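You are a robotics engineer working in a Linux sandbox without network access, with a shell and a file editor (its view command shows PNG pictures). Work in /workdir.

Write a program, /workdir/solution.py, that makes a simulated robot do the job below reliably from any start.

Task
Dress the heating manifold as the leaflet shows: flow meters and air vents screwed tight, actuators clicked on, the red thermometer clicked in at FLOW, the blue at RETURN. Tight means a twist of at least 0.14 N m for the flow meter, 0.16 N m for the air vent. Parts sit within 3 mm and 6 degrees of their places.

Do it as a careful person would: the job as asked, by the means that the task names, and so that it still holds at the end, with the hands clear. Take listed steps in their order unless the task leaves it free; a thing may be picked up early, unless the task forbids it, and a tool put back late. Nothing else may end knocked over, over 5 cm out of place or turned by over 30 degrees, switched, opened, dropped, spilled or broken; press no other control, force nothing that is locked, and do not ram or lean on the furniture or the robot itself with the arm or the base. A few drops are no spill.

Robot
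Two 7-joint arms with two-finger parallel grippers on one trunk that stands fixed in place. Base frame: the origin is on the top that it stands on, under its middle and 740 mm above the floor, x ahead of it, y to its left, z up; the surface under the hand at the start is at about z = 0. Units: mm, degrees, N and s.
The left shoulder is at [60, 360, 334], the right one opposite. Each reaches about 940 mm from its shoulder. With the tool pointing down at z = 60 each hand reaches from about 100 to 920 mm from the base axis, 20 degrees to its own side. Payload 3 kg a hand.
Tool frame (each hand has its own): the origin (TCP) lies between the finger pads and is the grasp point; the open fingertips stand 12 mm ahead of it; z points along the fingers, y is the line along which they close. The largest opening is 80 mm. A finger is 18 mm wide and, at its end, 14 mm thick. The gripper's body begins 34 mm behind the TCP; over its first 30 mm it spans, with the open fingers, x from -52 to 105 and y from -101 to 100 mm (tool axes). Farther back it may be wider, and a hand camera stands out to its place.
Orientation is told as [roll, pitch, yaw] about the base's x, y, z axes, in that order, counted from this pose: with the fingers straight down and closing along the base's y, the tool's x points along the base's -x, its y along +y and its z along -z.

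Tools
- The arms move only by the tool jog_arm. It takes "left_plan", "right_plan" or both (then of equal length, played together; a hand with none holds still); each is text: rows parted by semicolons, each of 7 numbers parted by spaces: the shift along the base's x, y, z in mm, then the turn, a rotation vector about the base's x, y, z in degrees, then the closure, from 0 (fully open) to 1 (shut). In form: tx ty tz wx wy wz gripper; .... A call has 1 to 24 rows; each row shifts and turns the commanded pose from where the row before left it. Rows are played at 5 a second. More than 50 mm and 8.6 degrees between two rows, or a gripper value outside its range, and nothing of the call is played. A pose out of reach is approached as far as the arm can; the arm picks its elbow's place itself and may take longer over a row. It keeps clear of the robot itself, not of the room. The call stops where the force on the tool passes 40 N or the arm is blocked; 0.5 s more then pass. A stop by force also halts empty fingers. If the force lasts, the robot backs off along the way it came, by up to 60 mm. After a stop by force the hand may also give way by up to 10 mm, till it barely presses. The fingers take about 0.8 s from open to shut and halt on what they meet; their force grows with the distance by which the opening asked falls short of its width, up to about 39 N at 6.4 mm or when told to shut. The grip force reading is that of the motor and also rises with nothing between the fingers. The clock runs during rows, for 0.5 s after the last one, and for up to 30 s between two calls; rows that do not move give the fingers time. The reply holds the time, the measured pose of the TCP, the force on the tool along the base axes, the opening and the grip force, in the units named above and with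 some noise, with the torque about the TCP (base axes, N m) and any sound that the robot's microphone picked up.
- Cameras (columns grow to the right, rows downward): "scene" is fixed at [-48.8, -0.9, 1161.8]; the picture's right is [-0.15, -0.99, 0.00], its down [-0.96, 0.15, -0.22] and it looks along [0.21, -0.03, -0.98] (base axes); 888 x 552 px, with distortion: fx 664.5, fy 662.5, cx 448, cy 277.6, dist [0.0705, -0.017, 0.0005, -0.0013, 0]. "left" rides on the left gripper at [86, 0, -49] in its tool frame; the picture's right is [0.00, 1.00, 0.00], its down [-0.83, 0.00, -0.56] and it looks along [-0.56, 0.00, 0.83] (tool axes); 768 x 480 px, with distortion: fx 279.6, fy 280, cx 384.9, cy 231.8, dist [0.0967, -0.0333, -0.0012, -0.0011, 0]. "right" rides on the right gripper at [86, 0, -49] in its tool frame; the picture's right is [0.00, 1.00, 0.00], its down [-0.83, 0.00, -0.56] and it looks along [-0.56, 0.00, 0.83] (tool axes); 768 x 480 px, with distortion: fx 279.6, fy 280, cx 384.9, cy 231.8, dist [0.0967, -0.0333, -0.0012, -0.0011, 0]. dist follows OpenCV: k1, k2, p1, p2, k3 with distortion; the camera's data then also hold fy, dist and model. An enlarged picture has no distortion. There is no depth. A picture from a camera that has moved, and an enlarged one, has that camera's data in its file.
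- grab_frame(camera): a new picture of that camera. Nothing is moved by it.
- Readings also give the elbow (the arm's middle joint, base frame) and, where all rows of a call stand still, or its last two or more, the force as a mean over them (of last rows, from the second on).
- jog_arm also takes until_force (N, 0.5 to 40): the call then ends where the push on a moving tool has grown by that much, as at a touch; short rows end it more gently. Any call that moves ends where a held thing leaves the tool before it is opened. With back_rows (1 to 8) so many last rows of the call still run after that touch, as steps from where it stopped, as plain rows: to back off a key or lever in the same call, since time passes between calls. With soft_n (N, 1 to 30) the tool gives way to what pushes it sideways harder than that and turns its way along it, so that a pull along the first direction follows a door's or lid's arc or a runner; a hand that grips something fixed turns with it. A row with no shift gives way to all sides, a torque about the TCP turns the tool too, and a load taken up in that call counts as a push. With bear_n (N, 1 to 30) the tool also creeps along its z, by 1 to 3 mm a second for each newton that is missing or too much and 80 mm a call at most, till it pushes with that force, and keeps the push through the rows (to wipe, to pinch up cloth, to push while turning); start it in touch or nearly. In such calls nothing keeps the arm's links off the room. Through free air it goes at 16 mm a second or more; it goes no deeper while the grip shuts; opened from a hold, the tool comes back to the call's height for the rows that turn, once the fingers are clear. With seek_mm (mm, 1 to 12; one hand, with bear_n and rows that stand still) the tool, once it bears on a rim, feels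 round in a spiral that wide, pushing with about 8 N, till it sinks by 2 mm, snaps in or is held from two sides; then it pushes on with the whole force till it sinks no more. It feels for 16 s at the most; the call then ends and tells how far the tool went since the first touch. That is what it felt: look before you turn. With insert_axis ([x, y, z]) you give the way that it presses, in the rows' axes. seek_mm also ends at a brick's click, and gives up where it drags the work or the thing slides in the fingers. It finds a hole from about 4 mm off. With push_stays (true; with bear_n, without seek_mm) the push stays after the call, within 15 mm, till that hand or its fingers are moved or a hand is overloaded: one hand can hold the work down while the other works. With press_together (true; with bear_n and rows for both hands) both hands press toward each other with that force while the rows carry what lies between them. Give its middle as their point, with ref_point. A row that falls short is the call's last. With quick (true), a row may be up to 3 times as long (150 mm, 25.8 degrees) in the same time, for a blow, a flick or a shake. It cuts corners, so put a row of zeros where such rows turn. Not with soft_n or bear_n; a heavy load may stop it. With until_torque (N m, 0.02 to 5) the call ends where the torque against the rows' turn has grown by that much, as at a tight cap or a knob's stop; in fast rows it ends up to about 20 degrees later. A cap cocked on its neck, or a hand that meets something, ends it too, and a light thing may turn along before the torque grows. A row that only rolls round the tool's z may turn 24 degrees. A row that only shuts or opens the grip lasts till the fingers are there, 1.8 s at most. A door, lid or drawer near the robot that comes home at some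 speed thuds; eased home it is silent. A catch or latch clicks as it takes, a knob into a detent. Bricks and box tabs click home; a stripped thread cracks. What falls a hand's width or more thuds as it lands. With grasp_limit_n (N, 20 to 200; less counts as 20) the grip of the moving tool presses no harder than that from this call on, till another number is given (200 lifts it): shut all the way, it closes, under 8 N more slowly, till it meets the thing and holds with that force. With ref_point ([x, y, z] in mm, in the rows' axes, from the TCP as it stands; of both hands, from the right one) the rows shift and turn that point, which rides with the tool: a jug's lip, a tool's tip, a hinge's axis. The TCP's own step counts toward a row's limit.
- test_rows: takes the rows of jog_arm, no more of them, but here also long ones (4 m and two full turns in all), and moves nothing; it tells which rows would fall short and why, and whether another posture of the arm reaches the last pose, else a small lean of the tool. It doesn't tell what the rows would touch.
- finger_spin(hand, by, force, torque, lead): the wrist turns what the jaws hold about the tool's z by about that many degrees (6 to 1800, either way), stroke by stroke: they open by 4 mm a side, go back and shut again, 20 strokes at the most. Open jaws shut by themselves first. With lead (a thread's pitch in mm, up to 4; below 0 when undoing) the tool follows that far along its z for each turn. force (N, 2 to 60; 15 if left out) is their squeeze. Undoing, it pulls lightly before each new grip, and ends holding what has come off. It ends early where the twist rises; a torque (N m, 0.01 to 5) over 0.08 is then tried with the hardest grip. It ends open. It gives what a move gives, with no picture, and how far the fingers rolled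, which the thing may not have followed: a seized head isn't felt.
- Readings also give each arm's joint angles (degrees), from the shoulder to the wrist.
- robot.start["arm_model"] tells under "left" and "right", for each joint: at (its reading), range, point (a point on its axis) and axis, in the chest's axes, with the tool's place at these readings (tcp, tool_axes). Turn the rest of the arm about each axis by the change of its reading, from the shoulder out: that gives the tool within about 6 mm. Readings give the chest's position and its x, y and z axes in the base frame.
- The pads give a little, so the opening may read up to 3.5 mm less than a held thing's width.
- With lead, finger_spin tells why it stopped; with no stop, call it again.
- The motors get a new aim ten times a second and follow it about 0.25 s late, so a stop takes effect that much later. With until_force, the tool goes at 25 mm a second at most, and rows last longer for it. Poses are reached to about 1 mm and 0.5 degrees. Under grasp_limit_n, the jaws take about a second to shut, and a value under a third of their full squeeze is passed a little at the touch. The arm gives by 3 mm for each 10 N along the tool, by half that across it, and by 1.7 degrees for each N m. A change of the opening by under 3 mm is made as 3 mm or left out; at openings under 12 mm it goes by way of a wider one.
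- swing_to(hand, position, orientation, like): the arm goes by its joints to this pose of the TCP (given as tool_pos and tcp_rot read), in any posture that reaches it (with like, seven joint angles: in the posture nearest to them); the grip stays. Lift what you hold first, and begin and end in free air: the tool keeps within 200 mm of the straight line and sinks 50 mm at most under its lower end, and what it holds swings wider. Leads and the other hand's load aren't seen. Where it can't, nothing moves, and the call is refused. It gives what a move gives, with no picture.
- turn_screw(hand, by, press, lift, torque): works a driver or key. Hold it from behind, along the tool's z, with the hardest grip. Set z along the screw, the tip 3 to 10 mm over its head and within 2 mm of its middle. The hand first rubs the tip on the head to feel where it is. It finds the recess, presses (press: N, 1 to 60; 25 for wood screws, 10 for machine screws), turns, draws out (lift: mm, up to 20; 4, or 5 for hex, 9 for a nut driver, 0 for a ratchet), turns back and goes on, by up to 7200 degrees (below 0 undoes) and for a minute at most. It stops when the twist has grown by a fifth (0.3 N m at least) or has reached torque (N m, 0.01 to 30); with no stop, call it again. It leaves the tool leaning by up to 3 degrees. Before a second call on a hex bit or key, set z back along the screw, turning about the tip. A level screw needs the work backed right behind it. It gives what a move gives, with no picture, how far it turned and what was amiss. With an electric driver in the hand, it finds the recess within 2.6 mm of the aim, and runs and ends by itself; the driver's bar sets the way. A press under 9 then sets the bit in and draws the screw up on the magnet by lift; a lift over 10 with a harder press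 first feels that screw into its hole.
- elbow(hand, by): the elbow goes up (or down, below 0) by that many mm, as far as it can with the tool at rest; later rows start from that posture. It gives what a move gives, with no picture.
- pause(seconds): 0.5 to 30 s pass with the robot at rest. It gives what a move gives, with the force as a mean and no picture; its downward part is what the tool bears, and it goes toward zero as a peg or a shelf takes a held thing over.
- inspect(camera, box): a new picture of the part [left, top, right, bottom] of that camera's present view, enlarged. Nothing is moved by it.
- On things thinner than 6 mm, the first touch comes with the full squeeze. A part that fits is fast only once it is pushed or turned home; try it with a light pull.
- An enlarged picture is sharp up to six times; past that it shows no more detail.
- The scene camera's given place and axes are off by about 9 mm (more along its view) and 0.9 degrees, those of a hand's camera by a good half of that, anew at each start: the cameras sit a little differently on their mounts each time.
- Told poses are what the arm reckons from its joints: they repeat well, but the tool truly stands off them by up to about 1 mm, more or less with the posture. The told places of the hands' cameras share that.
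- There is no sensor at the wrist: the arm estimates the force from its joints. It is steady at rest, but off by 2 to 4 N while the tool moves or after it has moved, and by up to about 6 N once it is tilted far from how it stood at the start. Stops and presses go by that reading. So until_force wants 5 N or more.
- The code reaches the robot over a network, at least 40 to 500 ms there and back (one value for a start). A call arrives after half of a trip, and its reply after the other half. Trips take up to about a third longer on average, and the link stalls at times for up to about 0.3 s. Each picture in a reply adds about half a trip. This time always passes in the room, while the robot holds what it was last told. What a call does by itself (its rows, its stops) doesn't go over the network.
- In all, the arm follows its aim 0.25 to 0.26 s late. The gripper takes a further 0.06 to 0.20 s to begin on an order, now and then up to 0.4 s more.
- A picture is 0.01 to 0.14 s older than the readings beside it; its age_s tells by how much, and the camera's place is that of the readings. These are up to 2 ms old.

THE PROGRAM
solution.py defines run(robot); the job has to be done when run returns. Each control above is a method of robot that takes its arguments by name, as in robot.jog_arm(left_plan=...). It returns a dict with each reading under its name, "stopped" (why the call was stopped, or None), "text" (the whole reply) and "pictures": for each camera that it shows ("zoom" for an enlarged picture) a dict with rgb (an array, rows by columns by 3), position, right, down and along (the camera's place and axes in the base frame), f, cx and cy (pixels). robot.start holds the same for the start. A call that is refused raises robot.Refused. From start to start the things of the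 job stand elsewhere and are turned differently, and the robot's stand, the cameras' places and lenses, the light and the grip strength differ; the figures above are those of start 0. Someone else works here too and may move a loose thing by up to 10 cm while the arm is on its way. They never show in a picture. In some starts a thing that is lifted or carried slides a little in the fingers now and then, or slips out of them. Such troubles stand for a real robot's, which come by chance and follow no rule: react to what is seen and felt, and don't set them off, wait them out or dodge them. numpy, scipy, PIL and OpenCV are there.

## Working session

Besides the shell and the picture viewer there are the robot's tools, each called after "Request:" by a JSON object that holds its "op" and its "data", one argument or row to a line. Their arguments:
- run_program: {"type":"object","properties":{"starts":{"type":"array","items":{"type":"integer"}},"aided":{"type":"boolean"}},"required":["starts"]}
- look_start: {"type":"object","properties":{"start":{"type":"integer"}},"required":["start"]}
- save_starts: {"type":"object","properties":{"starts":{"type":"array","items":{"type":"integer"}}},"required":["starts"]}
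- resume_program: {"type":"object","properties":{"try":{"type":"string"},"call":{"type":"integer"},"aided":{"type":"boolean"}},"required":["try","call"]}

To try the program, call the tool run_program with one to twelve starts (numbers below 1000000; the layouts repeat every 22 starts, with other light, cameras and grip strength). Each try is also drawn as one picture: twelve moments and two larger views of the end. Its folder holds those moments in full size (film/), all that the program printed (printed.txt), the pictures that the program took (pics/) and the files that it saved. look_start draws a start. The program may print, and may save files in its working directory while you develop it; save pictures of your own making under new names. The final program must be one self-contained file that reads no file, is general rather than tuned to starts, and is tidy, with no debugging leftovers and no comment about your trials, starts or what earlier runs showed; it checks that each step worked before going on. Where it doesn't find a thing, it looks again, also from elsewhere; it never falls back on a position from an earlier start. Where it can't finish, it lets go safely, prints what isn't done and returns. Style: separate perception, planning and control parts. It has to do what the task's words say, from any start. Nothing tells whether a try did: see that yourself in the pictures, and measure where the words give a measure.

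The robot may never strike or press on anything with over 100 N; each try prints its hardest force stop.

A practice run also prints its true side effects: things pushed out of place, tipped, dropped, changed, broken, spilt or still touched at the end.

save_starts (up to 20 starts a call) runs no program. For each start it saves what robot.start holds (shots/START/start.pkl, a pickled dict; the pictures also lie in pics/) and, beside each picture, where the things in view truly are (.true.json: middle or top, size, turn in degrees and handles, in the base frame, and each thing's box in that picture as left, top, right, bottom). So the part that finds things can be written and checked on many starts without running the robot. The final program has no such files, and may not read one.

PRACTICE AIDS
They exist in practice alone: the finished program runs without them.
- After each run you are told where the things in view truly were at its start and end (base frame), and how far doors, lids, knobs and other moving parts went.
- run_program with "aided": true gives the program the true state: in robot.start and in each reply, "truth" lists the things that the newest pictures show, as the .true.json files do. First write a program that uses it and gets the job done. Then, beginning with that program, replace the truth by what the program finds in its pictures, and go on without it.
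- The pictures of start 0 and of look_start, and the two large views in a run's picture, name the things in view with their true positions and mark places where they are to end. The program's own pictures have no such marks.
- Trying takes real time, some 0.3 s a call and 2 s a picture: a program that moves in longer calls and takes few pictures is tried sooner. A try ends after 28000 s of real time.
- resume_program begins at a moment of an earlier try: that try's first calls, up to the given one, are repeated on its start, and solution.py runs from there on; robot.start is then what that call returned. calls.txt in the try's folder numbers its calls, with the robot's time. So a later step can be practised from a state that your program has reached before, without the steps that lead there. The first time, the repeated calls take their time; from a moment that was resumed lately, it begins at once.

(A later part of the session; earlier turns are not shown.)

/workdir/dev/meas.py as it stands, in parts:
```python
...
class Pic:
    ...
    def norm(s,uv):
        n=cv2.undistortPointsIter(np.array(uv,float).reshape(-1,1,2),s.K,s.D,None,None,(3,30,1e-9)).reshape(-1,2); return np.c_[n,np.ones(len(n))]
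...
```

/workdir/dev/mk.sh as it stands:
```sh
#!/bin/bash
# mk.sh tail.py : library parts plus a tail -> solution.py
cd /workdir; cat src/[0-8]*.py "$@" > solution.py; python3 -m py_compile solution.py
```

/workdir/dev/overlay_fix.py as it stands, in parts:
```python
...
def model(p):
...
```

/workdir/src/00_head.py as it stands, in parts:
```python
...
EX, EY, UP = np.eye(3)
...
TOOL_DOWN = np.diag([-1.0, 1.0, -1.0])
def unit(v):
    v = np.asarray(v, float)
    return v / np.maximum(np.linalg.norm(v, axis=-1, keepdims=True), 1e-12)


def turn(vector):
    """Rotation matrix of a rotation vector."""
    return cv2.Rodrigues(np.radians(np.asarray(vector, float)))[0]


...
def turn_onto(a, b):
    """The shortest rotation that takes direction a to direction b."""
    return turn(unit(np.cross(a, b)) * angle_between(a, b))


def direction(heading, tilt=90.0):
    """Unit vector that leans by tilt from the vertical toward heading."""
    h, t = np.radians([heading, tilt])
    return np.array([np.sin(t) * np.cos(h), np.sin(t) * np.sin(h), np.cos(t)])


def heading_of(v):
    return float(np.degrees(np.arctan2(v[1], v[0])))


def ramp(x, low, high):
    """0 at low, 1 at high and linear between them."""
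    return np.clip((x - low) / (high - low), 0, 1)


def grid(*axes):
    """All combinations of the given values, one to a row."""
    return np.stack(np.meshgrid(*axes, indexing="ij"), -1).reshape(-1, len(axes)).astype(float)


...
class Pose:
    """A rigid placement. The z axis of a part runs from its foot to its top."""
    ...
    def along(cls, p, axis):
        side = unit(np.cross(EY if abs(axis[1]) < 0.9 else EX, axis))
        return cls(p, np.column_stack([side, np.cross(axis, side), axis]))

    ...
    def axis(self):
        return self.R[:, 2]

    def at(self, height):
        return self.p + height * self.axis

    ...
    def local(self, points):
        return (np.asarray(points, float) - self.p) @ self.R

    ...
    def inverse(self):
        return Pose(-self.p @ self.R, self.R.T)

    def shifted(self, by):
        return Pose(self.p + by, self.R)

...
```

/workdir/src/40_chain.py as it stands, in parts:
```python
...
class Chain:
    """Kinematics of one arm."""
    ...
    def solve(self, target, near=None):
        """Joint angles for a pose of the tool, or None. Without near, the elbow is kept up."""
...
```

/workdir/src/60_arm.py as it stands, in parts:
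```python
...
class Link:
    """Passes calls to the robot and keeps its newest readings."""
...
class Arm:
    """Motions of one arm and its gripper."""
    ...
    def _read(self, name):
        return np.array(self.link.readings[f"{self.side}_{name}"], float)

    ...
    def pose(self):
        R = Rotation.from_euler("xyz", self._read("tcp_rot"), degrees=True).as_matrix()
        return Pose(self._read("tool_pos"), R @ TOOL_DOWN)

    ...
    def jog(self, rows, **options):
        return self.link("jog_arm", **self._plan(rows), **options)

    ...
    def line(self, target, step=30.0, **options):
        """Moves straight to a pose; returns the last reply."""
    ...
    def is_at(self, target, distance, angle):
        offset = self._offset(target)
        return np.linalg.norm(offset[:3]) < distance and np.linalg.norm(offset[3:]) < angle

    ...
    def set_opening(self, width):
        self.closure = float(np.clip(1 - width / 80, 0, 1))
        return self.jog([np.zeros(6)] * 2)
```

```bash
cd /workdir; cat > dev/x_base.py <<'E'
import pickle
CAM=Pose([86,0,-49],np.column_stack([[0,1,0],unit([-.827,0,-.562]),unit([-.562,0,.827])]))
KNOWN=('time','left_','right_','chest','left joints','right joints')
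class X:
    def __init__(s,robot,h='left'):
        s.link=Link(robot) if not isinstance(robot,Link) else robot; s.h=h
        if 'arm_model' not in s.link.robot.start: s.link.robot.start['arm_model']=pickle.load(open('/workdir/shots/0/start.pkl','rb'))['arm_model']
        s.a=Arm(s.link,h)
    def show(s,tag,r=None):
        r=r or s.link.readings; a=s.a
        extra=[l for l in r['text'].split('\n') if not l.startswith(KNOWN)]
        print(tag,'t',r.get('time'),a.pose.p,a._read('tcp_rot'),'F',a.force,'Tz',a._read('torque')[2],'w',a.width,a._read('gripper_force'),r['stopped'] or '',extra or '')
    def swing(s,T):
        q=s.a.chain.solve(T); assert q is not None,T.p; s.a.swing(T,q); return q
    def exact(s,T,step=30):
        s.a.line(T,step)
        for _ in range(2):
            if not s.a.is_at(T,.25,.2): s.a.line(T)
    def zoom(s,P,rad):
        q=(s.a.pose*CAM).local(P); u=279.6*q[0]/q[2]+384.9; v=280*q[1]/q[2]+231.8; r=280*rad/q[2]
        return s.link('inspect',camera=s.h,box=[int(max(0,u-1.6*r)),int(max(0,v-r)),int(min(768,u+1.6*r)),int(min(480,v+r))])
    def truth(s,name,near):
        r=s.link('grab_frame',camera=s.h); c=[t for t in r['truth'] if t['name']==name]
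        t=min(c,key=lambda t:np.linalg.norm(np.array(t['centre'])-near)) if c else None
        print('  truth',t and (t['centre'],t['yaw'],t['tilt'],t['size'])); return t
def down(p,yaw=0,pitch=0): return Pose(p,turn([0,0,yaw])@turn([0,pitch,0])@TOOL_DOWN)
def stand_up(x,c,yaw,tilt,H,h,dia,spot,lean_to,th1=27):
    a=x.a; u=direction(yaw,tilt); part=Pose.along(np.array(c)-u*H/2,u)
    G=down(part.at(h),yaw+180,-th1); G=G.shifted(-G.axis*max(0,(16-G.p[2])/-G.axis[2]))
    a.set_opening(dia+20); x.swing(G.shifted(UP*130)); x.exact(G.shifted(UP*30)); x.show('pre'); x.exact(G,10); x.show('at')
    a.set_opening(0); x.show('grip'); inhand=G.inverse()*part
    a.line(G.shifted(UP*140)); x.zoom(a.pose(inhand.at(H/2)),35)
    R=turn_onto(inhand.axis,UP); R=turn([0,0,lean_to-heading_of(-R[:,2])])@R
    S=Pose(np.array([*spot,0.])-R@inhand.p,R)
    print('S',S.p,x.swing(S.shifted(UP*130))); x.exact(S.shifted(UP*8)); x.show('over')
    r=a.line(S.shifted(-UP*3),1,until_force=5); x.show('touch',r)
    a.set_opening(dia+20); x.show('open'); a.line(a.pose.shifted(-a.pose.axis*25+UP*5),10); a.line(a.pose.shifted(UP*130))
E
cat > dev/t_x.py <<'E'
def run(robot):
    x=X(robot); a=x.a; X(x.link,'right').swing(down([400,-450,380]))
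    stand_up(x,[328,299,11],-170,97,56,42,16,[420,400],10)
    x.swing(down([420,400,150])); t=x.truth('flow meter',[420,400,28]); c=np.array(t['centre'])
    G=down([c[0],c[1],44]); x.exact(G); a.set_opening(0); x.show('grip'); a.line(G.shifted(UP*140))
    S=down([375.8,-15.35,66.5+44]); x.swing(S.shifted(UP*80)); x.exact(S.shifted(UP*22)); x.show('hover'); x.zoom(S.p-UP*15,40)
    r=a.line(S.shifted(UP*0),1,until_force=5); x.show('touch',r); x.zoom(S.p-UP*25,35)
    r=a.jog([np.zeros(6)]*5,bear_n=8); x.show('bear',r)
    for i in range(3):
        r=x.link('finger_spin',hand='left',by=720,force=20,torque=.2,lead=1.5); x.show('spin',r)
    x.zoom(S.p-UP*25,35); x.truth('flow meter',S.p)
    a.set_opening(40); a.line(a.pose.shifted(UP*80)); x.truth('flow meter',S.p)
E
dev/mk.sh dev/x_base.py dev/t_x.py
```

```text
(no output)
```

Request:
{"op": "run_program", "data": {
  "starts": [0],
  "aided": true
}}

```text
start 0: the program crashed; ended at 3 s after 2 calls; force stops 0; side effects: none; picture: runs/010_start0/film.png
truly, at the start (base frame, mm): locking collar middle [149.0, 119.0, 8.0], turned 125.0 degrees; adapter ring middle [254.0, -422.0, 6.0], turned 124.0 degrees; locking collar middle [90.0, 160.0, 8.0], turned -8.0 degrees; adapter ring middle [172.0, -166.0, 6.0], turned -134.0 degrees; locking collar middle [213.0, 142.0, 8.0], turned -172.0 degrees; adapter ring middle [585.0, -314.0, 6.0], turned 143.0 degrees; locking collar middle [177.0, 25.0, 8.0], turned -61.0 degrees; adapter ring middle [294.0, -322.0, 6.0], turned -150.0 degrees; flow meter middle [353.0, 126.0, 11.0], turned 136.0 degrees; valve actuator middle [368.0, -325.0, 27.0], turned -66.0 degrees; flow meter middle [213.0, 209.0, 11.0], turned -69.0 degrees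; valve actuator middle [377.0, -410.0, 21.0], turned -35.0 degrees; flow meter middle [454.0, 182.0, 11.0], turned 139.0 degrees; valve actuator middle [478.0, -328.0, 21.0], turned -125.0 degrees; flow meter middle [328.0, 299.0, 11.0], turned -170.0 degrees; valve actuator middle [515.0, -504.0, 21.0], turned -98.0 degrees
truly, at the end (base frame, mm): locking collar middle [149.0, 119.0, 8.0], turned 125.0 degrees; adapter ring middle [254.0, -422.0, 6.0], turned 124.0 degrees; locking collar middle [90.0, 160.0, 8.0], turned -8.0 degrees; adapter ring middle [172.0, -166.0, 6.0], turned -134.0 degrees; locking collar middle [213.0, 142.0, 8.0], turned -172.0 degrees; adapter ring middle [585.0, -314.0, 6.0], turned 143.0 degrees; locking collar middle [177.0, 25.0, 8.0], turned -61.0 degrees; adapter ring middle [294.0, -322.0, 6.0], turned -150.0 degrees; flow meter middle [353.0, 126.0, 11.0], turned 136.0 degrees; valve actuator middle [368.0, -325.0, 27.0], turned -66.0 degrees; flow meter middle [213.0, 209.0, 11.0], turned -69.0 degrees; valve actuator middle [377.0, -410.0, 21.0], turned -35.0 degrees; flow meter middle [454.0, 182.0, 11.0], turned 139.0 degrees; valve actuator middle [478.0, -328.0, 21.0], turned -125.0 degrees; flow meter middle [328.0, 299.0, 11.0], turned -170.0 degrees; valve actuator middle [515.0, -504.0, 21.0], turned -98.0 degrees
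Traceback (most recent call last):
  File "solution.py", line 378, in run
    stand_up(x,[328,299,11],-170,97,56,42,16,[420,400],10)
    ~~~~~~~~^^^^^^^^^^^^^^^^^^^^^^^^^^^^^^^^^^^^^^^^^^^^^^
  File "solution.py", line 368, in stand_up
    a.set_opening(dia+20); x.swing(G.shifted(UP*130)); x.exact(G.shifted(UP*30)); x.show('pre'); x.exact(G,10); x.show('at')
                           ~~~~~~~^^^^^^^^^^^^^^^^^^^
  File "solution.py", line 352, in swing
    q=s.a.chain.solve(T); assert q is not None,T.p; s.a.swing(T,q); return q
                                 ^^^^^^^^^^^^^
AssertionError: [310.95040664 295.99369668 146.        ]
```

```bash
cd /workdir && ls && ls dev src runs && cat src/00_head.py src/10_shapes.py
```

```text
__pycache__
dev
pics
runs
shots
solution.py
src
start0
v
dev:
base.py
d_left0.npy
d_left0b.npy
fit0.py
fit_manifold.py
lathe_tmp.py
meas.py
mk.sh
mont.py
overlay_fix.py
t_survey.py
t_x.py
x_base.py

runs:
003_start0
004_start0
005_start0
006_start1
007_start0
008_start0
009_start2
010_start0

src:
00_head.py
10_shapes.py
40_chain.py
60_arm.py
"""Dresses a floor heating manifold with two arms, in the order of its leaflet.

Sections: geometry, what the things look like, perception, planning, control, the job.
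Lengths are in mm and angles in degrees, in the robot's base frame unless a name says otherwise.
"""
import itertools
from dataclasses import dataclass, field
from functools import cached_property

import cv2
import numpy as np
from scipy.optimize import least_squares
from scipy.spatial.transform import Rotation

# ======================================================================================
# Geometry
# ======================================================================================

EX, EY, UP = np.eye(3)
HANDS = ("left", "right")
TOOL_DOWN = np.diag([-1.0, 1.0, -1.0])


def unit(v):
    v = np.asarray(v, float)
    return v / np.maximum(np.linalg.norm(v, axis=-1, keepdims=True), 1e-12)


def turn(vector):
    """Rotation matrix of a rotation vector."""
    return cv2.Rodrigues(np.radians(np.asarray(vector, float)))[0]


def turn_vector(matrix):
    return np.degrees(Rotation.from_matrix(matrix).as_rotvec())


def angle_between(a, b):
    return float(np.degrees(np.arccos(np.clip(unit(a) @ unit(b), -1, 1))))


def turn_onto(a, b):
    """The shortest rotation that takes direction a to direction b."""
    return turn(unit(np.cross(a, b)) * angle_between(a, b))


def direction(heading, tilt=90.0):
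    """Unit vector that leans by tilt from the vertical toward heading."""
    h, t = np.radians([heading, tilt])
    return np.array([np.sin(t) * np.cos(h), np.sin(t) * np.sin(h), np.cos(t)])


def heading_of(v):
    return float(np.degrees(np.arctan2(v[1], v[0])))


def ramp(x, low, high):
    """0 at low, 1 at high and linear between them."""
    return np.clip((x - low) / (high - low), 0, 1)


def grid(*axes):
    """All combinations of the given values, one to a row."""
    return np.stack(np.meshgrid(*axes, indexing="ij"), -1).reshape(-1, len(axes)).astype(float)


def span(half, step):
    return np.linspace(-half, half, 2 * int(np.ceil(half / step)) + 1)


class Pose:
    """A rigid placement. The z axis of a part runs from its foot to its top."""

    def __init__(self, p, R=np.eye(3)):
        self.p, self.R = np.array(p, float), np.array(R, float)

    @classmethod
    def along(cls, p, axis):
        side = unit(np.cross(EY if abs(axis[1]) < 0.9 else EX, axis))
        return cls(p, np.column_stack([side, np.cross(axis, side), axis]))

    @property
    def axis(self):
        return self.R[:, 2]

    def at(self, height):
        return self.p + height * self.axis

    def __call__(self, points):
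        return np.asarray(points, float) @ self.R.T + self.p

    def local(self, points):
        return (np.asarray(points, float) - self.p) @ self.R

    def __mul__(self, other):
        return Pose(self(other.p), self.R @ other.R)

    def inverse(self):
        return Pose(-self.p @ self.R, self.R.T)

    def shifted(self, by):
        return Pose(self.p + by, self.R)

    def turned(self, R, about):
        return Pose(about + R @ (self.p - about), R @ self.R)


# ======================================================================================
# What the things look like
# ======================================================================================

BRASS, RED, BLUE, PALE, PLAIN = range(5)


class Lathe:
    """A solid of revolution. Its outline lists (radius, height, colour of the face that follows),
    from the underside outward, up the wall and inward across the top."""

    CELL = 0.2

    def __init__(self, outline):
        self.rh = np.array([corner[:2] for corner in outline], float)
        self.colours = np.array([corner[2] for corner in outline])
        self.radius, self.height = self.rh.max(0)
        self.core = np.zeros((int(self.height / self.CELL) + 8, int(self.radius / self.CELL) + 8), np.uint8)
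        cv2.fillPoly(self.core, [np.int32(np.round(self.rh / self.CELL + [0, 3]))], 1)
        self.core = cv2.erode(self.core, np.ones((3, 3), np.uint8))
        self.step = np.roll(self.rh, -1, 0) - self.rh
        self.length = np.linalg.norm(self.step, axis=1)
        self.normal = unit(self.step[:, ::-1] * [1, -1])

    def _in_sight(self, points, eye):
        """Which points the solid itself does not hide; all in its own frame."""
        reach = np.arange(0.8, np.hypot(self.height, 2 * self.radius), 1.3)
        probe = points[:, None] + unit(eye - points)[:, None] * reach[:, None]
        col = np.clip(np.hypot(probe[..., 0], probe[..., 1]) / self.CELL + 0.5, 0, self.core.shape[1] - 1)
        row = np.clip(probe[..., 2] / self.CELL + 3.5, 0, self.core.shape[0] - 1)
        return ~self.core[row.astype(int), col.astype(int)].any(1)

    @staticmethod
    def _points(r, h, phi):
        return np.stack(np.broadcast_arrays(r * np.cos(phi), r * np.sin(phi), h), -1).reshape(-1, 3)

    def edges(self, pose, eye, spacing):
        """Points and tangents of the rims and the silhouette that are seen from eye."""
        eye = pose.local(eye)
        toward, away = np.arctan2(eye[1], eye[0]), max(np.hypot(*eye[:2]), 1e-6)
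        points, tangents = [], []
        for (r, h), (dr, dh), (nr, nh), length in zip(self.rh, self.step, self.normal, self.length):
            if r > 0:
                count = max(8, int(2 * np.pi * r / spacing))
                phi = toward + 2 * np.pi * np.arange(count) / count
                points.append(self._points(r, h, phi))
                tangents.append(self._points(1.0, 0.0, phi + np.pi / 2))
            grazing = (nr * r - nh * (eye[2] - h)) / (nr * away) if nr > 0.1 else 2
            if abs(grazing) < 1 and r + dr > 0:
                count = max(1, int(length / spacing))
                t = (np.arange(count) + 0.5) / count
                for phi in toward + np.arccos(grazing) * np.array([1, -1]):
                    points.append(self._points(r + t * dr, h + t * dh, phi))
                    tangents.append(self._points(np.full(count, dr / length), dh / length, phi))
        points, tangents = np.vstack(points), np.vstack(tangents)
        seen = self._in_sight(points, eye)
        return pose(points[seen]), tangents[seen] @ pose.R.T

    def skin(self, pose, eye, spacing):
        """Points on the coloured faces that are seen from eye, their colours and their apparent areas."""
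        eye = pose.local(eye)
        points, colours, areas = [], [], []
        for (r, h), (dr, dh), (nr, nh), length, colour in zip(self.rh, self.step, self.normal, self.length,
                                                              self.colours):
            if colour == PLAIN or r + dr / 2 <= 0:
                continue
            rows, count = max(1, int(length / spacing)), max(8, int(2 * np.pi * (r + dr / 2) / spacing))
            t, phi = grid((np.arange(rows) + 0.5) / rows, 2 * np.pi * np.arange(count) / count).T
            face = self._points(r + t * dr, h + t * dh, phi)
            facing = np.sum(self._points(nr, nh, phi) * unit(eye - face), 1)
            front = facing > 0.25
            points.append(face[front])
            colours.append(np.full(front.sum(), colour))
            areas.append((facing * length / rows * 2 * np.pi * (r + t * dr) / count)[front])
        points = np.vstack(points)
        seen = self._in_sight(points, eye)
        return pose(points[seen]), np.concatenate(colours)[seen], np.concatenate(areas)[seen]
```

```bash
cd /workdir && cat src/40_chain.py src/60_arm.py dev/mk.sh dev/x_base.py dev/t_x.py dev/t_survey.py
```

```text
# ======================================================================================
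# Planning
# ======================================================================================


class Chain:
    """Kinematics of one arm."""

    MARGIN = 5.0

    def __init__(self, model, chest):
        self.zero = np.array(model["at"], float)
        self.low, self.high = np.array(model["range"], float).T + [[self.MARGIN], [-self.MARGIN]]
        self.points = chest(model["point"])
        self.axes = unit(np.array(model["axis"]) @ chest.R.T)
        self.tool = chest * Pose(model["tcp"], Rotation.from_matrix(np.transpose(model["tool_axes"])).as_matrix())
        self.shoulder = self.points[0]

    def forward(self, q):
        """The tool's pose, and each joint's point and axis."""
        R, shift = np.eye(3), np.zeros(3)
        points, axes = np.empty((7, 3)), np.empty((7, 3))
        for i, change in enumerate(q - self.zero):
            points[i], axes[i] = R @ self.points[i] + shift, R @ self.axes[i]
            R = R @ turn(self.axes[i] * change)
            shift = points[i] - R @ self.points[i]
        return Pose(shift, R) * self.tool, points, axes

    def _seed(self, target):
        """An elbow-up posture that points toward the target and has its roll."""
        q = np.array([0.0, 15.0, 0.0, 125.0, 0.0, 40.0, 0.0])
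        q[0] = heading_of(target.at(-200) - self.shoulder) * np.sign(self.axes[0, 2])
        tool, _, axes = self.forward(q)
        roll = turn_vector(target.R @ (turn_onto(tool.axis, target.axis) @ tool.R).T) @ target.axis
        middle = (self.low[6] + self.high[6]) / 2
        q[6] = (roll * np.sign(axes[6] @ tool.axis) - middle + 180) % 360 - 180 + middle
        return np.clip(q, self.low, self.high)

    def solve(self, target, near=None):
        """Joint angles for a pose of the tool, or None. Without near, the elbow is kept up."""
        q = self._seed(target) if near is None else np.clip(near, self.low, self.high)
        for step in range(40):
            tool, points, axes = self.forward(q)
            error = np.r_[(target.p - tool.p) / 5, turn_vector(target.R @ tool.R.T)]
            J = np.vstack([np.cross(axes, tool.p - points).T * np.pi / 180 / 5, axes.T])
            pull = 0.5 * (np.clip(q, self.low + 15, self.high - 15) - q)
            if near is None:
                pull[2] -= 0.3 * q[2]
            pull *= step < 20
            inverse = J.T @ np.linalg.inv(J @ J.T + 0.003 * np.eye(6))
            change = pull + inverse @ (error - J @ pull)
            if np.abs(error).max() < 0.1 and np.abs(change).max() < 1:
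                return q
            q = np.clip(q + change * min(1, 25 / np.abs(change).max()), self.low, self.high)
        return None

    def strain(self, q):
        """How close a posture is to the joints' limits: 0 when well inside, 1 at a limit."""
        return float(ramp(np.minimum(q - self.low, self.high - q), 20, 0).max())


# ======================================================================================
# Control
# ======================================================================================


class Trouble(Exception):
    """A step did not go as planned."""


class Link:
    """Passes calls to the robot and keeps its newest readings."""

    def __init__(self, robot):
        self.robot = robot
        self.readings = dict(robot.start)

    def __call__(self, name, **arguments):
        try:
            reply = getattr(self.robot, name)(**arguments)
        except self.robot.Refused as refusal:
            raise Trouble(f"{name} refused: {refusal}") from None
        if "time" in reply:
            self.readings = reply
        return reply


class Arm:
    """Motions of one arm and its gripper."""

    def __init__(self, link, side):
        self.link, self.side = link, side
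        start = link.robot.start
        chest = Pose(start["chest position"], np.transpose(start["chest axes"]))
        self.chain = Chain(start["arm_model"][side], chest)
        self.closure = 0.0

    def _read(self, name):
        return np.array(self.link.readings[f"{self.side}_{name}"], float)

    @property
    def pose(self):
        R = Rotation.from_euler("xyz", self._read("tcp_rot"), degrees=True).as_matrix()
        return Pose(self._read("tool_pos"), R @ TOOL_DOWN)

    @property
    def joints(self):
        return self._read("joint angles")

    @property
    def width(self):
        return float(self._read("grip_width"))

    @property
    def force(self):
        return self._read("wrist_force")

    def _plan(self, rows):
        text = ";".join(" ".join(f"{value:.3f}" for value in (*row, self.closure)) for row in rows)
        return {f"{self.side}_plan": text}

    def jog(self, rows, **options):
        return self.link("jog_arm", **self._plan(rows), **options)

    def _offset(self, target):
        pose = self.pose
        return np.r_[target.p - pose.p, turn_vector(target.R @ pose.R.T)]

    def line(self, target, step=30.0, **options):
        """Moves straight to a pose; returns the last reply."""
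        while True:
            offset = self._offset(target)
            count = max(1, int(np.ceil(max(np.linalg.norm(offset[:3]) / step, np.linalg.norm(offset[3:]) / 8))))
            before = self.pose
            reply = self.jog([offset / count] * min(count, 23) + [np.zeros(6)], **options)
            if count <= 23 or reply["stopped"] or np.linalg.norm(self.pose.p - before.p) < step:
                return reply

    def is_at(self, target, distance, angle):
        offset = self._offset(target)
        return np.linalg.norm(offset[:3]) < distance and np.linalg.norm(offset[3:]) < angle

    def swing(self, target, q):
        rpy = Rotation.from_matrix(target.R @ TOOL_DOWN.T).as_euler("xyz", degrees=True)
        return self.link("swing_to", hand=self.side, position=target.p.round(2).tolist(),
                         orientation=rpy.round(3).tolist(), like=np.round(q, 1).tolist())

    def set_opening(self, width):
        self.closure = float(np.clip(1 - width / 80, 0, 1))
        return self.jog([np.zeros(6)] * 2)


#!/bin/bash
# mk.sh tail.py : library parts plus a tail -> solution.py
cd /workdir; cat src/[0-8]*.py "$@" > solution.py; python3 -m py_compile solution.py
import pickle
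CAM=Pose([86,0,-49],np.column_stack([[0,1,0],unit([-.827,0,-.562]),unit([-.562,0,.827])]))
KNOWN=('time','left_','right_','chest','left joints','right joints')
class X:
    def __init__(s,robot,h='left'):
        s.link=Link(robot) if not isinstance(robot,Link) else robot; s.h=h
        if 'arm_model' not in s.link.robot.start: s.link.robot.start['arm_model']=pickle.load(open('/workdir/shots/0/start.pkl','rb'))['arm_model']
        s.a=Arm(s.link,h)
    def show(s,tag,r=None):
        r=r or s.link.readings; a=s.a
        extra=[l for l in r['text'].split('\n') if not l.startswith(KNOWN)]
        print(tag,'t',r.get('time'),a.pose.p,a._read('tcp_rot'),'F',a.force,'Tz',a._read('torque')[2],'w',a.width,a._read('gripper_force'),r['stopped'] or '',extra or '')
    def swing(s,T):
        q=s.a.chain.solve(T); assert q is not None,T.p; s.a.swing(T,q); return q
    def exact(s,T,step=30):
        s.a.line(T,step)
        for _ in range(2):
            if not s.a.is_at(T,.25,.2): s.a.line(T)
    def zoom(s,P,rad):
        q=(s.a.pose*CAM).local(P); u=279.6*q[0]/q[2]+384.9; v=280*q[1]/q[2]+231.8; r=280*rad/q[2]
        return s.link('inspect',camera=s.h,box=[int(max(0,u-1.6*r)),int(max(0,v-r)),int(min(768,u+1.6*r)),int(min(480,v+r))])
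    def truth(s,name,near):
        r=s.link('grab_frame',camera=s.h); c=[t for t in r['truth'] if t['name']==name]
        t=min(c,key=lambda t:np.linalg.norm(np.array(t['centre'])-near)) if c else None
        print('  truth',t and (t['centre'],t['yaw'],t['tilt'],t['size'])); return t
def down(p,yaw=0,pitch=0): return Pose(p,turn([0,0,yaw])@turn([0,pitch,0])@TOOL_DOWN)
def stand_up(x,c,yaw,tilt,H,h,dia,spot,lean_to,th1=27):
    a=x.a; u=direction(yaw,tilt); part=Pose.along(np.array(c)-u*H/2,u)
    G=down(part.at(h),yaw+180,-th1); G=G.shifted(-G.axis*max(0,(16-G.p[2])/-G.axis[2]))
    a.set_opening(dia+20); x.swing(G.shifted(UP*130)); x.exact(G.shifted(UP*30)); x.show('pre'); x.exact(G,10); x.show('at')
    a.set_opening(0); x.show('grip'); inhand=G.inverse()*part
    a.line(G.shifted(UP*140)); x.zoom(a.pose(inhand.at(H/2)),35)
    R=turn_onto(inhand.axis,UP); R=turn([0,0,lean_to-heading_of(-R[:,2])])@R
    S=Pose(np.array([*spot,0.])-R@inhand.p,R)
    print('S',S.p,x.swing(S.shifted(UP*130))); x.exact(S.shifted(UP*8)); x.show('over')
    r=a.line(S.shifted(-UP*3),1,until_force=5); x.show('touch',r)
    a.set_opening(dia+20); x.show('open'); a.line(a.pose.shifted(-a.pose.axis*25+UP*5),10); a.line(a.pose.shifted(UP*130))
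def run(robot):
    x=X(robot); a=x.a; X(x.link,'right').swing(down([400,-450,380]))
    stand_up(x,[328,299,11],-170,97,56,42,16,[420,400],10)
    x.swing(down([420,400,150])); t=x.truth('flow meter',[420,400,28]); c=np.array(t['centre'])
    G=down([c[0],c[1],44]); x.exact(G); a.set_opening(0); x.show('grip'); a.line(G.shifted(UP*140))
    S=down([375.8,-15.35,66.5+44]); x.swing(S.shifted(UP*80)); x.exact(S.shifted(UP*22)); x.show('hover'); x.zoom(S.p-UP*15,40)
    r=a.line(S.shifted(UP*0),1,until_force=5); x.show('touch',r); x.zoom(S.p-UP*25,35)
    r=a.jog([np.zeros(6)]*5,bear_n=8); x.show('bear',r)
    for i in range(3):
        r=x.link('finger_spin',hand='left',by=720,force=20,torque=.2,lead=1.5); x.show('spin',r)
    x.zoom(S.p-UP*25,35); x.truth('flow meter',S.p)
    a.set_opening(40); a.line(a.pose.shifted(UP*80)); x.truth('flow meter',S.p)
import pickle
CAM=Pose([86,0,-49],np.column_stack([[0,1,0],unit([-.827,0,-.562]),unit([-.562,0,.827])]))
def camera_pose(at,heading,off):
    R=turn([0,0,heading])@turn([0,34.2-off,0])@TOOL_DOWN
    return Pose(np.array(at,float)-R@CAM.p,R)
def run(robot):
    link=Link(robot); arms={h:Arm(link,h) for h in HANDS}; truth={}
    def note(r):
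        for t in r.get('truth',[]): truth.setdefault((t['name'],tuple(t['centre'])),t)
    note(robot.start)
    def go(h,T):
        a=arms[h]; q=a.chain.solve(T); t0=link.readings['time']
        if q is None: print('no ik',h,T.p); return False
        try: r=a.swing(T,q)
        except Trouble as e: print(h,T.p.round(),q.round(),e); return False
        off=a._offset(T); link('pause',seconds=.5)
        if VERB or r['stopped'] or np.abs(a.joints-q).max()>8: print(h,T.p.round(),q.round(),(a.joints-q).round(),off.round(1),a._offset(T).round(1),round(r['time']-t0,1),r['stopped'])
        return True
    go('right',Pose([400,-450,380],TOOL_DOWN))
    for h,views in (('left',[([430,320,340],0,12),([220,250,340],0,12),([200,150,300],-150,20),([190,-40,330],0,20),([330,110,290],-90,34),([470,-70,300],-180,25),([430,60,340],0,12)]),
                    ('right',[([440,-470,340],0,12),([250,-520,340],170,15),([200,-200,300],150,20),([190,-110,330],0,20),([330,-270,290],90,34),([470,-70,300],180,25),([430,-230,340],0,12)])):
        for v in views:
            if go(h,camera_pose(*v)):
                note(link('grab_frame',camera=h))
        note(link('inspect',camera=h,box=[224,100,544,300]))
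        go(h,Pose([350,500 if h=='left' else -450,380],TOOL_DOWN))
    note(link('grab_frame',camera='scene'))
    pickle.dump(list(truth.values()),open('truth.pkl','wb'))
VERB=True
```

View /workdir/start0/pics/000_scene.png

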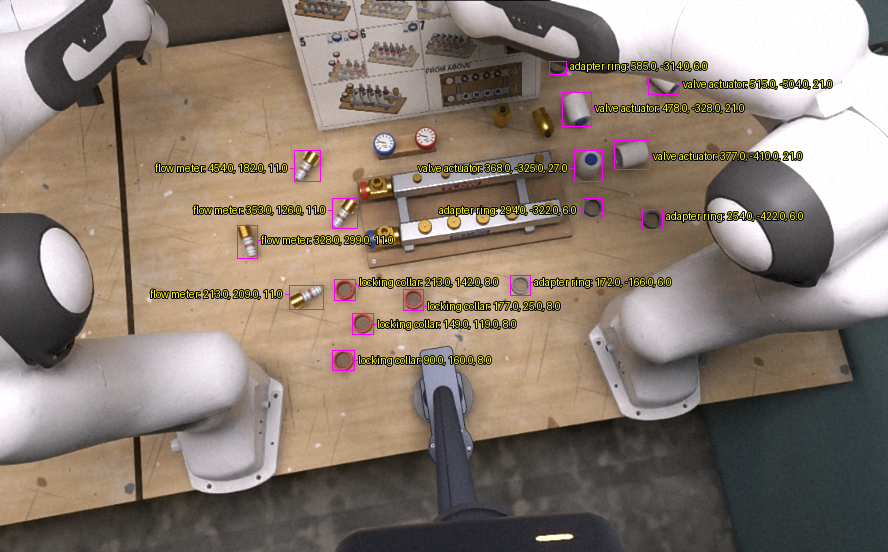

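```bash
cd /workdir && cat src/[0-8]*.py > /tmp/lib.py && cat > /tmp/t.py <<'E'
exec(open('/tmp/lib.py').read())
import pickle
np.set_printoptions(precision=1,suppress=True,linewidth=150)
s=pickle.load(open('shots/0/start.pkl','rb'))
print(s['arm_model']['left'])
c=Chain(s['arm_model']['left'],Pose(s['chest position'],np.transpose(s['chest axes'])))
def down(p,yaw=0,pitch=0): return Pose(p,turn([0,0,yaw])@turn([0,pitch,0])@TOOL_DOWN)
for z in (16,60,100,146):
  for p in (-27,0,27):
    print(z,p,c.solve(down([311,296,z],10,p)), down([0,0,0],10,p).axis)
E
python3 /tmp/t.py; cat shots/0/pics/*scene*.true.json | python3 -c "
import json,sys
d=json.load(sys.stdin)
for t in (d if isinstance(d,list) else d.get('things',d)): print(t)"
```

```text
{'at': [-1.74, -6.92, -2.63, 135.53, -0.42, 51.38, -4.06], 'range': [[-164.0, 164.0], [-99.0, 99.0], [-164.0, 164.0], [6.0, 174.0], [-164.0, 164.0], [-33.0, 179.0], [-209.0, 119.0]], 'point': [[60.0, 360.0, 0.0], [60.0, 360.0, 0.0], [21.9, 358.8, 313.7], [103.6, 365.1, 323.7], [454.2, 390.8, 148.5], [454.2, 390.8, 148.5], [542.0, 397.1, 41.5]], 'axis': [[0.0, 0.0, -1.0], [-0.0304, 0.9995, 0.0], [0.1204, 0.0037, -0.9927], [-0.0759, 0.9971, -0.0055], [-0.7793, -0.0559, 0.6241], [-0.0713, 0.9975, 0.0002], [0.0, -0.0002, 1.0]], 'slides': [False, False, False, False, False, False, False], 'tcp': [542.0, 397.2, -58.5], 'tool_axes': [[-1.0, -0.0006, 0.0], [-0.0006, 1.0, 0.0002], [0.0, 0.0002, -1.0]]}
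16 -27 None [ 0.4  0.1 -0.9]
16 0 None [ 0.  0. -1.]
16 27 [  7.5  15.2   3.8 160.9  17.   30.4   4.7] [-0.4 -0.1 -0.9]
60 -27 None [ 0.4  0.1 -0.9]
60 0 None [ 0.  0. -1.]
60 27 [  7.8   4.8   2.9 163.2  14.5  38.4   7.2] [-0.4 -0.1 -0.9]
100 -27 None [ 0.4  0.1 -0.9]
100 0 None [ 0.  0. -1.]
100 27 [  7.8  -4.3   2.3 164.   12.6  46.6   9.2] [-0.4 -0.1 -0.9]
146 -27 None [ 0.4  0.1 -0.9]
146 0 None [ 0.  0. -1.]
146 27 [  7.6 -13.8   1.9 163.7  10.9  56.2  11.1] [-0.4 -0.1 -0.9]
{'name': 'locking collar', 'centre': [149.0, 119.0, 8.0], 'size': [34.0, 34.0, 16.0], 'yaw': 125.0, 'tilt': 0, 'foot_top_z': [0.0, 16.0], 'box': [352, 313, 373, 334]}
{'name': 'adapter ring', 'centre': [254.0, -422.0, 6.0], 'size': [33.0, 33.0, 11.0], 'yaw': 124.0, 'tilt': 0, 'foot_top_z': [0.0, 11.0], 'box': [642, 209, 662, 229]}
{'name': 'locking collar', 'centre': [90.0, 160.0, 8.0], 'size': [34.0, 34.0, 16.0], 'yaw': -8.0, 'tilt': 0, 'foot_top_z': [0.0, 16.0], 'box': [332, 350, 354, 370]}
{'name': 'adapter ring', 'centre': [172.0, -166.0, 6.0], 'size': [33.0, 33.0, 11.0], 'yaw': -134.0, 'tilt': 0, 'foot_top_z': [0.0, 11.0], 'box': [510, 275, 530, 295]}
{'name': 'locking collar', 'centre': [213.0, 142.0, 8.0], 'size': [34.0, 34.0, 16.0], 'yaw': -172.0, 'tilt': 0, 'foot_top_z': [0.0, 16.0], 'box': [334, 279, 355, 300]}
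{'name': 'adapter ring', 'centre': [585.0, -314.0, 6.0], 'size': [33.0, 33.0, 11.0], 'yaw': 143.0, 'tilt': 0, 'foot_top_z': [0.0, 11.0], 'box': [549, 61, 566, 74]}
{'name': 'locking collar', 'centre': [177.0, 25.0, 8.0], 'size': [34.0, 34.0, 16.0], 'yaw': -61.0, 'tilt': 0, 'foot_top_z': [0.0, 16.0], 'box': [403, 289, 423, 310]}
{'name': 'adapter ring', 'centre': [294.0, -322.0, 6.0], 'size': [33.0, 33.0, 11.0], 'yaw': -150.0, 'tilt': 0, 'foot_top_z': [0.0, 11.0], 'box': [583, 198, 602, 217]}
{'name': 'flow meter', 'centre': [353.0, 126.0, 11.0], 'size': [24.0, 24.0, 56.0], 'yaw': 136.0, 'tilt': 97, 'foot_top_z': [-4.0, 26.0], 'box': [332, 198, 357, 228]}
{'name': 'valve actuator', 'centre': [368.0, -325.0, 27.0], 'size': [41.0, 41.0, 53.0], 'yaw': -66.0, 'tilt': 0, 'foot_top_z': [0.0, 53.0], 'box': [574, 150, 602, 181]}
{'name': 'flow meter', 'centre': [213.0, 209.0, 11.0], 'size': [24.0, 24.0, 56.0], 'yaw': -69.0, 'tilt': 97, 'foot_top_z': [-4.0, 26.0], 'box': [289, 285, 323, 309]}
{'name': 'valve actuator', 'centre': [377.0, -410.0, 21.0], 'size': [41.0, 41.0, 53.0], 'yaw': -35.0, 'tilt': 90, 'foot_top_z': [0.0, 41.0], 'box': [614, 140, 649, 169]}
{'name': 'flow meter', 'centre': [454.0, 182.0, 11.0], 'size': [24.0, 24.0, 56.0], 'yaw': 139.0, 'tilt': 97, 'foot_top_z': [-4.0, 26.0], 'box': [294, 150, 320, 181]}
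{'name': 'valve actuator', 'centre': [478.0, -328.0, 21.0], 'size': [41.0, 41.0, 53.0], 'yaw': -125.0, 'tilt': 90, 'foot_top_z': [0.0, 41.0], 'box': [562, 92, 591, 126]}
{'name': 'flow meter', 'centre': [328.0, 299.0, 11.0], 'size': [24.0, 24.0, 56.0], 'yaw': -170.0, 'tilt': 97, 'foot_top_z': [-4.0, 26.0], 'box': [237, 225, 257, 258]}
{'name': 'valve actuator', 'centre': [515.0, -504.0, 21.0], 'size': [41.0, 41.0, 53.0], 'yaw': -98.0, 'tilt': 90, 'foot_top_z': [0.0, 41.0], 'box': [648, 77, 679, 94]}
```

```bash
cd /workdir && python3 - <<'E'
import re
s=open('src/00_head.py').read()
s=s.replace('''def turn_vector(matrix):''','''def turns(axis, angles):
    """Rotation matrices about one axis, one for each angle."""
    cross, angles = np.cross(np.eye(3), axis), np.radians(angles)[:, None, None]
    return np.eye(3) + np.sin(angles) * cross + (1 - np.cos(angles)) * (cross @ cross)


def angle_about(axis, a, b):
    """The angle by which a has to turn about an axis to face the way of b."""
    return np.degrees(np.arctan2(np.cross(a, b) @ axis, np.sum(a * b, -1) - (a @ axis) * (b @ axis)))


def turn_vector(matrix):''')
open('src/00_head.py','w').write(s)
open('src/40_chain.py','w').write('''# ======================================================================================
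# Planning
# ======================================================================================


class Chain:
    """Kinematics of one arm. The first three axes meet in the shoulder, the fifth and sixth in the wrist."""

    MARGIN = 4.0

    def __init__(self, model, chest):
        self.zero = np.array(model["at"], float)
        self.low, self.high = np.array(model["range"], float).T + [[self.MARGIN], [-self.MARGIN]]
        self.points = chest(model["point"])
        self.axes = unit(np.array(model["axis"]) @ chest.R.T)
        self.tool = chest * Pose(model["tcp"], Rotation.from_matrix(np.transpose(model["tool_axes"])).as_matrix())
        self.shoulder = self.points[0]

    def forward(self, q):
        """The tool's pose and each joint's point."""
        R, shift, points = np.eye(3), np.zeros(3), np.empty((7, 3))
        for i, change in enumerate(q - self.zero):
            points[i] = R @ self.points[i] + shift
            R = R @ turn(self.axes[i] * change)
            shift = points[i] - R @ self.points[i]
        return Pose(shift, R) * self.tool, points

    def _pair(self, i, a, b, branch):
        """Turns of joints i and i + 1 that together take a to b."""
        u, v = self.axes[i], self.axes[i + 1]
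        rest = np.sum(a * a, -1) - (b @ u) ** 2 - (a @ v) ** 2
        between = np.outer(b @ u, u) + np.outer(a @ v, v) + np.outer(branch * np.sqrt(rest), np.cross(u, v))
        return angle_about(u, between, b), angle_about(v, a, between)

    def postures(self, target):
        """Joint angles that reach a pose of the tool, with the elbow's and the wrist's place for each."""
        shoulder, elbow, wrist, flange = self.points[[0, 3, 4, 6]]
        roll, hand_branch, arm_branch = grid(np.arange(self.low[6], self.high[6], 1.5), [1, -1], [1, -1]).T
        change = np.zeros((7, len(roll)))
        change[6] = roll - self.zero[6]
        motion = target * self.tool.inverse()
        R = motion.R @ turns(self.axes[6], -change[6])
        wrists = motion(flange) + R @ (wrist - flange)
        upper, lower, reach = shoulder - elbow, wrist - elbow, shoulder - wrists
        with np.errstate(invalid="ignore"):
            cosine = (upper @ upper + lower @ lower - np.sum(reach * reach, 1)) / 2
            opening = np.degrees(np.arccos(cosine / np.linalg.norm(upper) / np.linalg.norm(lower)))
            change[3] = angle_about(self.axes[3], lower, upper) - opening
            unbend = turns(self.axes[3], -change[3])
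            change[4:6] = self._pair(4, np.einsum("nij,ni->nj", R, reach), unbend @ upper - lower, hand_branch)
            R = R @ turns(self.axes[5], -change[5]) @ turns(self.axes[4], -change[4]) @ unbend
            change[0:2] = self._pair(0, np.tile(self.axes[2], (len(R), 1)), R @ self.axes[2], arm_branch)
            twist = turns(self.axes[1], -change[1]) @ turns(self.axes[0], -change[0]) @ R
            change[2] = angle_about(self.axes[2], self.axes[1], twist @ self.axes[1])
            middle = (self.low + self.high) / 2
            q = (self.zero + change.T - middle + 180) % 360 - 180 + middle
            valid = np.all((q >= self.low) & (q <= self.high), 1)
        return q[valid], shoulder - R[valid] @ upper, wrists[valid]

    def awkwardness(self, q):
        """Grows with the elbow's swing to the side, the wrist's twist and the nearness of a joint's limit."""
        tight = ramp(np.minimum(q - self.low, self.high - q), [20, 20, 20, 8, 20, 15, 20], 0)
        return np.abs(q[..., 2]) / 60 + np.abs(q[..., 4]) / 200 + np.sum(tight ** 2, -1)

    def solve(self, target, near=None):
        q, _, _ = self.postures(target)
        if not len(q):
            return None
        cost = self.awkwardness(q) if near is None else np.abs(q - near).sum(1)
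        return q[np.argmin(cost)]


''')
E
cat src/[0-8]*.py > /tmp/lib.py && cat > /tmp/t.py <<'E'
exec(open('/tmp/lib.py').read())
import pickle,time
np.set_printoptions(precision=1,suppress=True,linewidth=150)
s=pickle.load(open('shots/0/start.pkl','rb'))
c=Chain(s['arm_model']['left'],Pose(s['chest position'],np.transpose(s['chest axes'])))
def down(p,yaw=0,pitch=0): return Pose(p,turn([0,0,yaw])@turn([0,pitch,0])@TOOL_DOWN)
for x,y in ((311,296),(500,100),(250,360)):
 for z in (16,146):
  for p in (-27,0,27):
    T=down([x,y,z],10,p); t=time.time(); q=c.solve(T); t=time.time()-t
    print(x,z,p,q, q is not None and (np.abs(c.forward(q)[0].p-T.p).max().round(2),c.forward(q)[1][3],c.awkwardness(q).round(2)),round(t*1e3,1))
E
python3 /tmp/t.py
```

```text
Traceback (most recent call last):
  File "/tmp/t.py", line 10, in <module>
    T=down([x,y,z],10,p); t=time.time(); q=c.solve(T); t=time.time()-t
                                           ~~~~~~~^^^
  File "<string>", line 266, in solve
  File "<string>", line 259, in awkwardness
  File "<string>", line 70, in ramp
TypeError: unsupported operand type(s) for -: 'int' and 'list'
```

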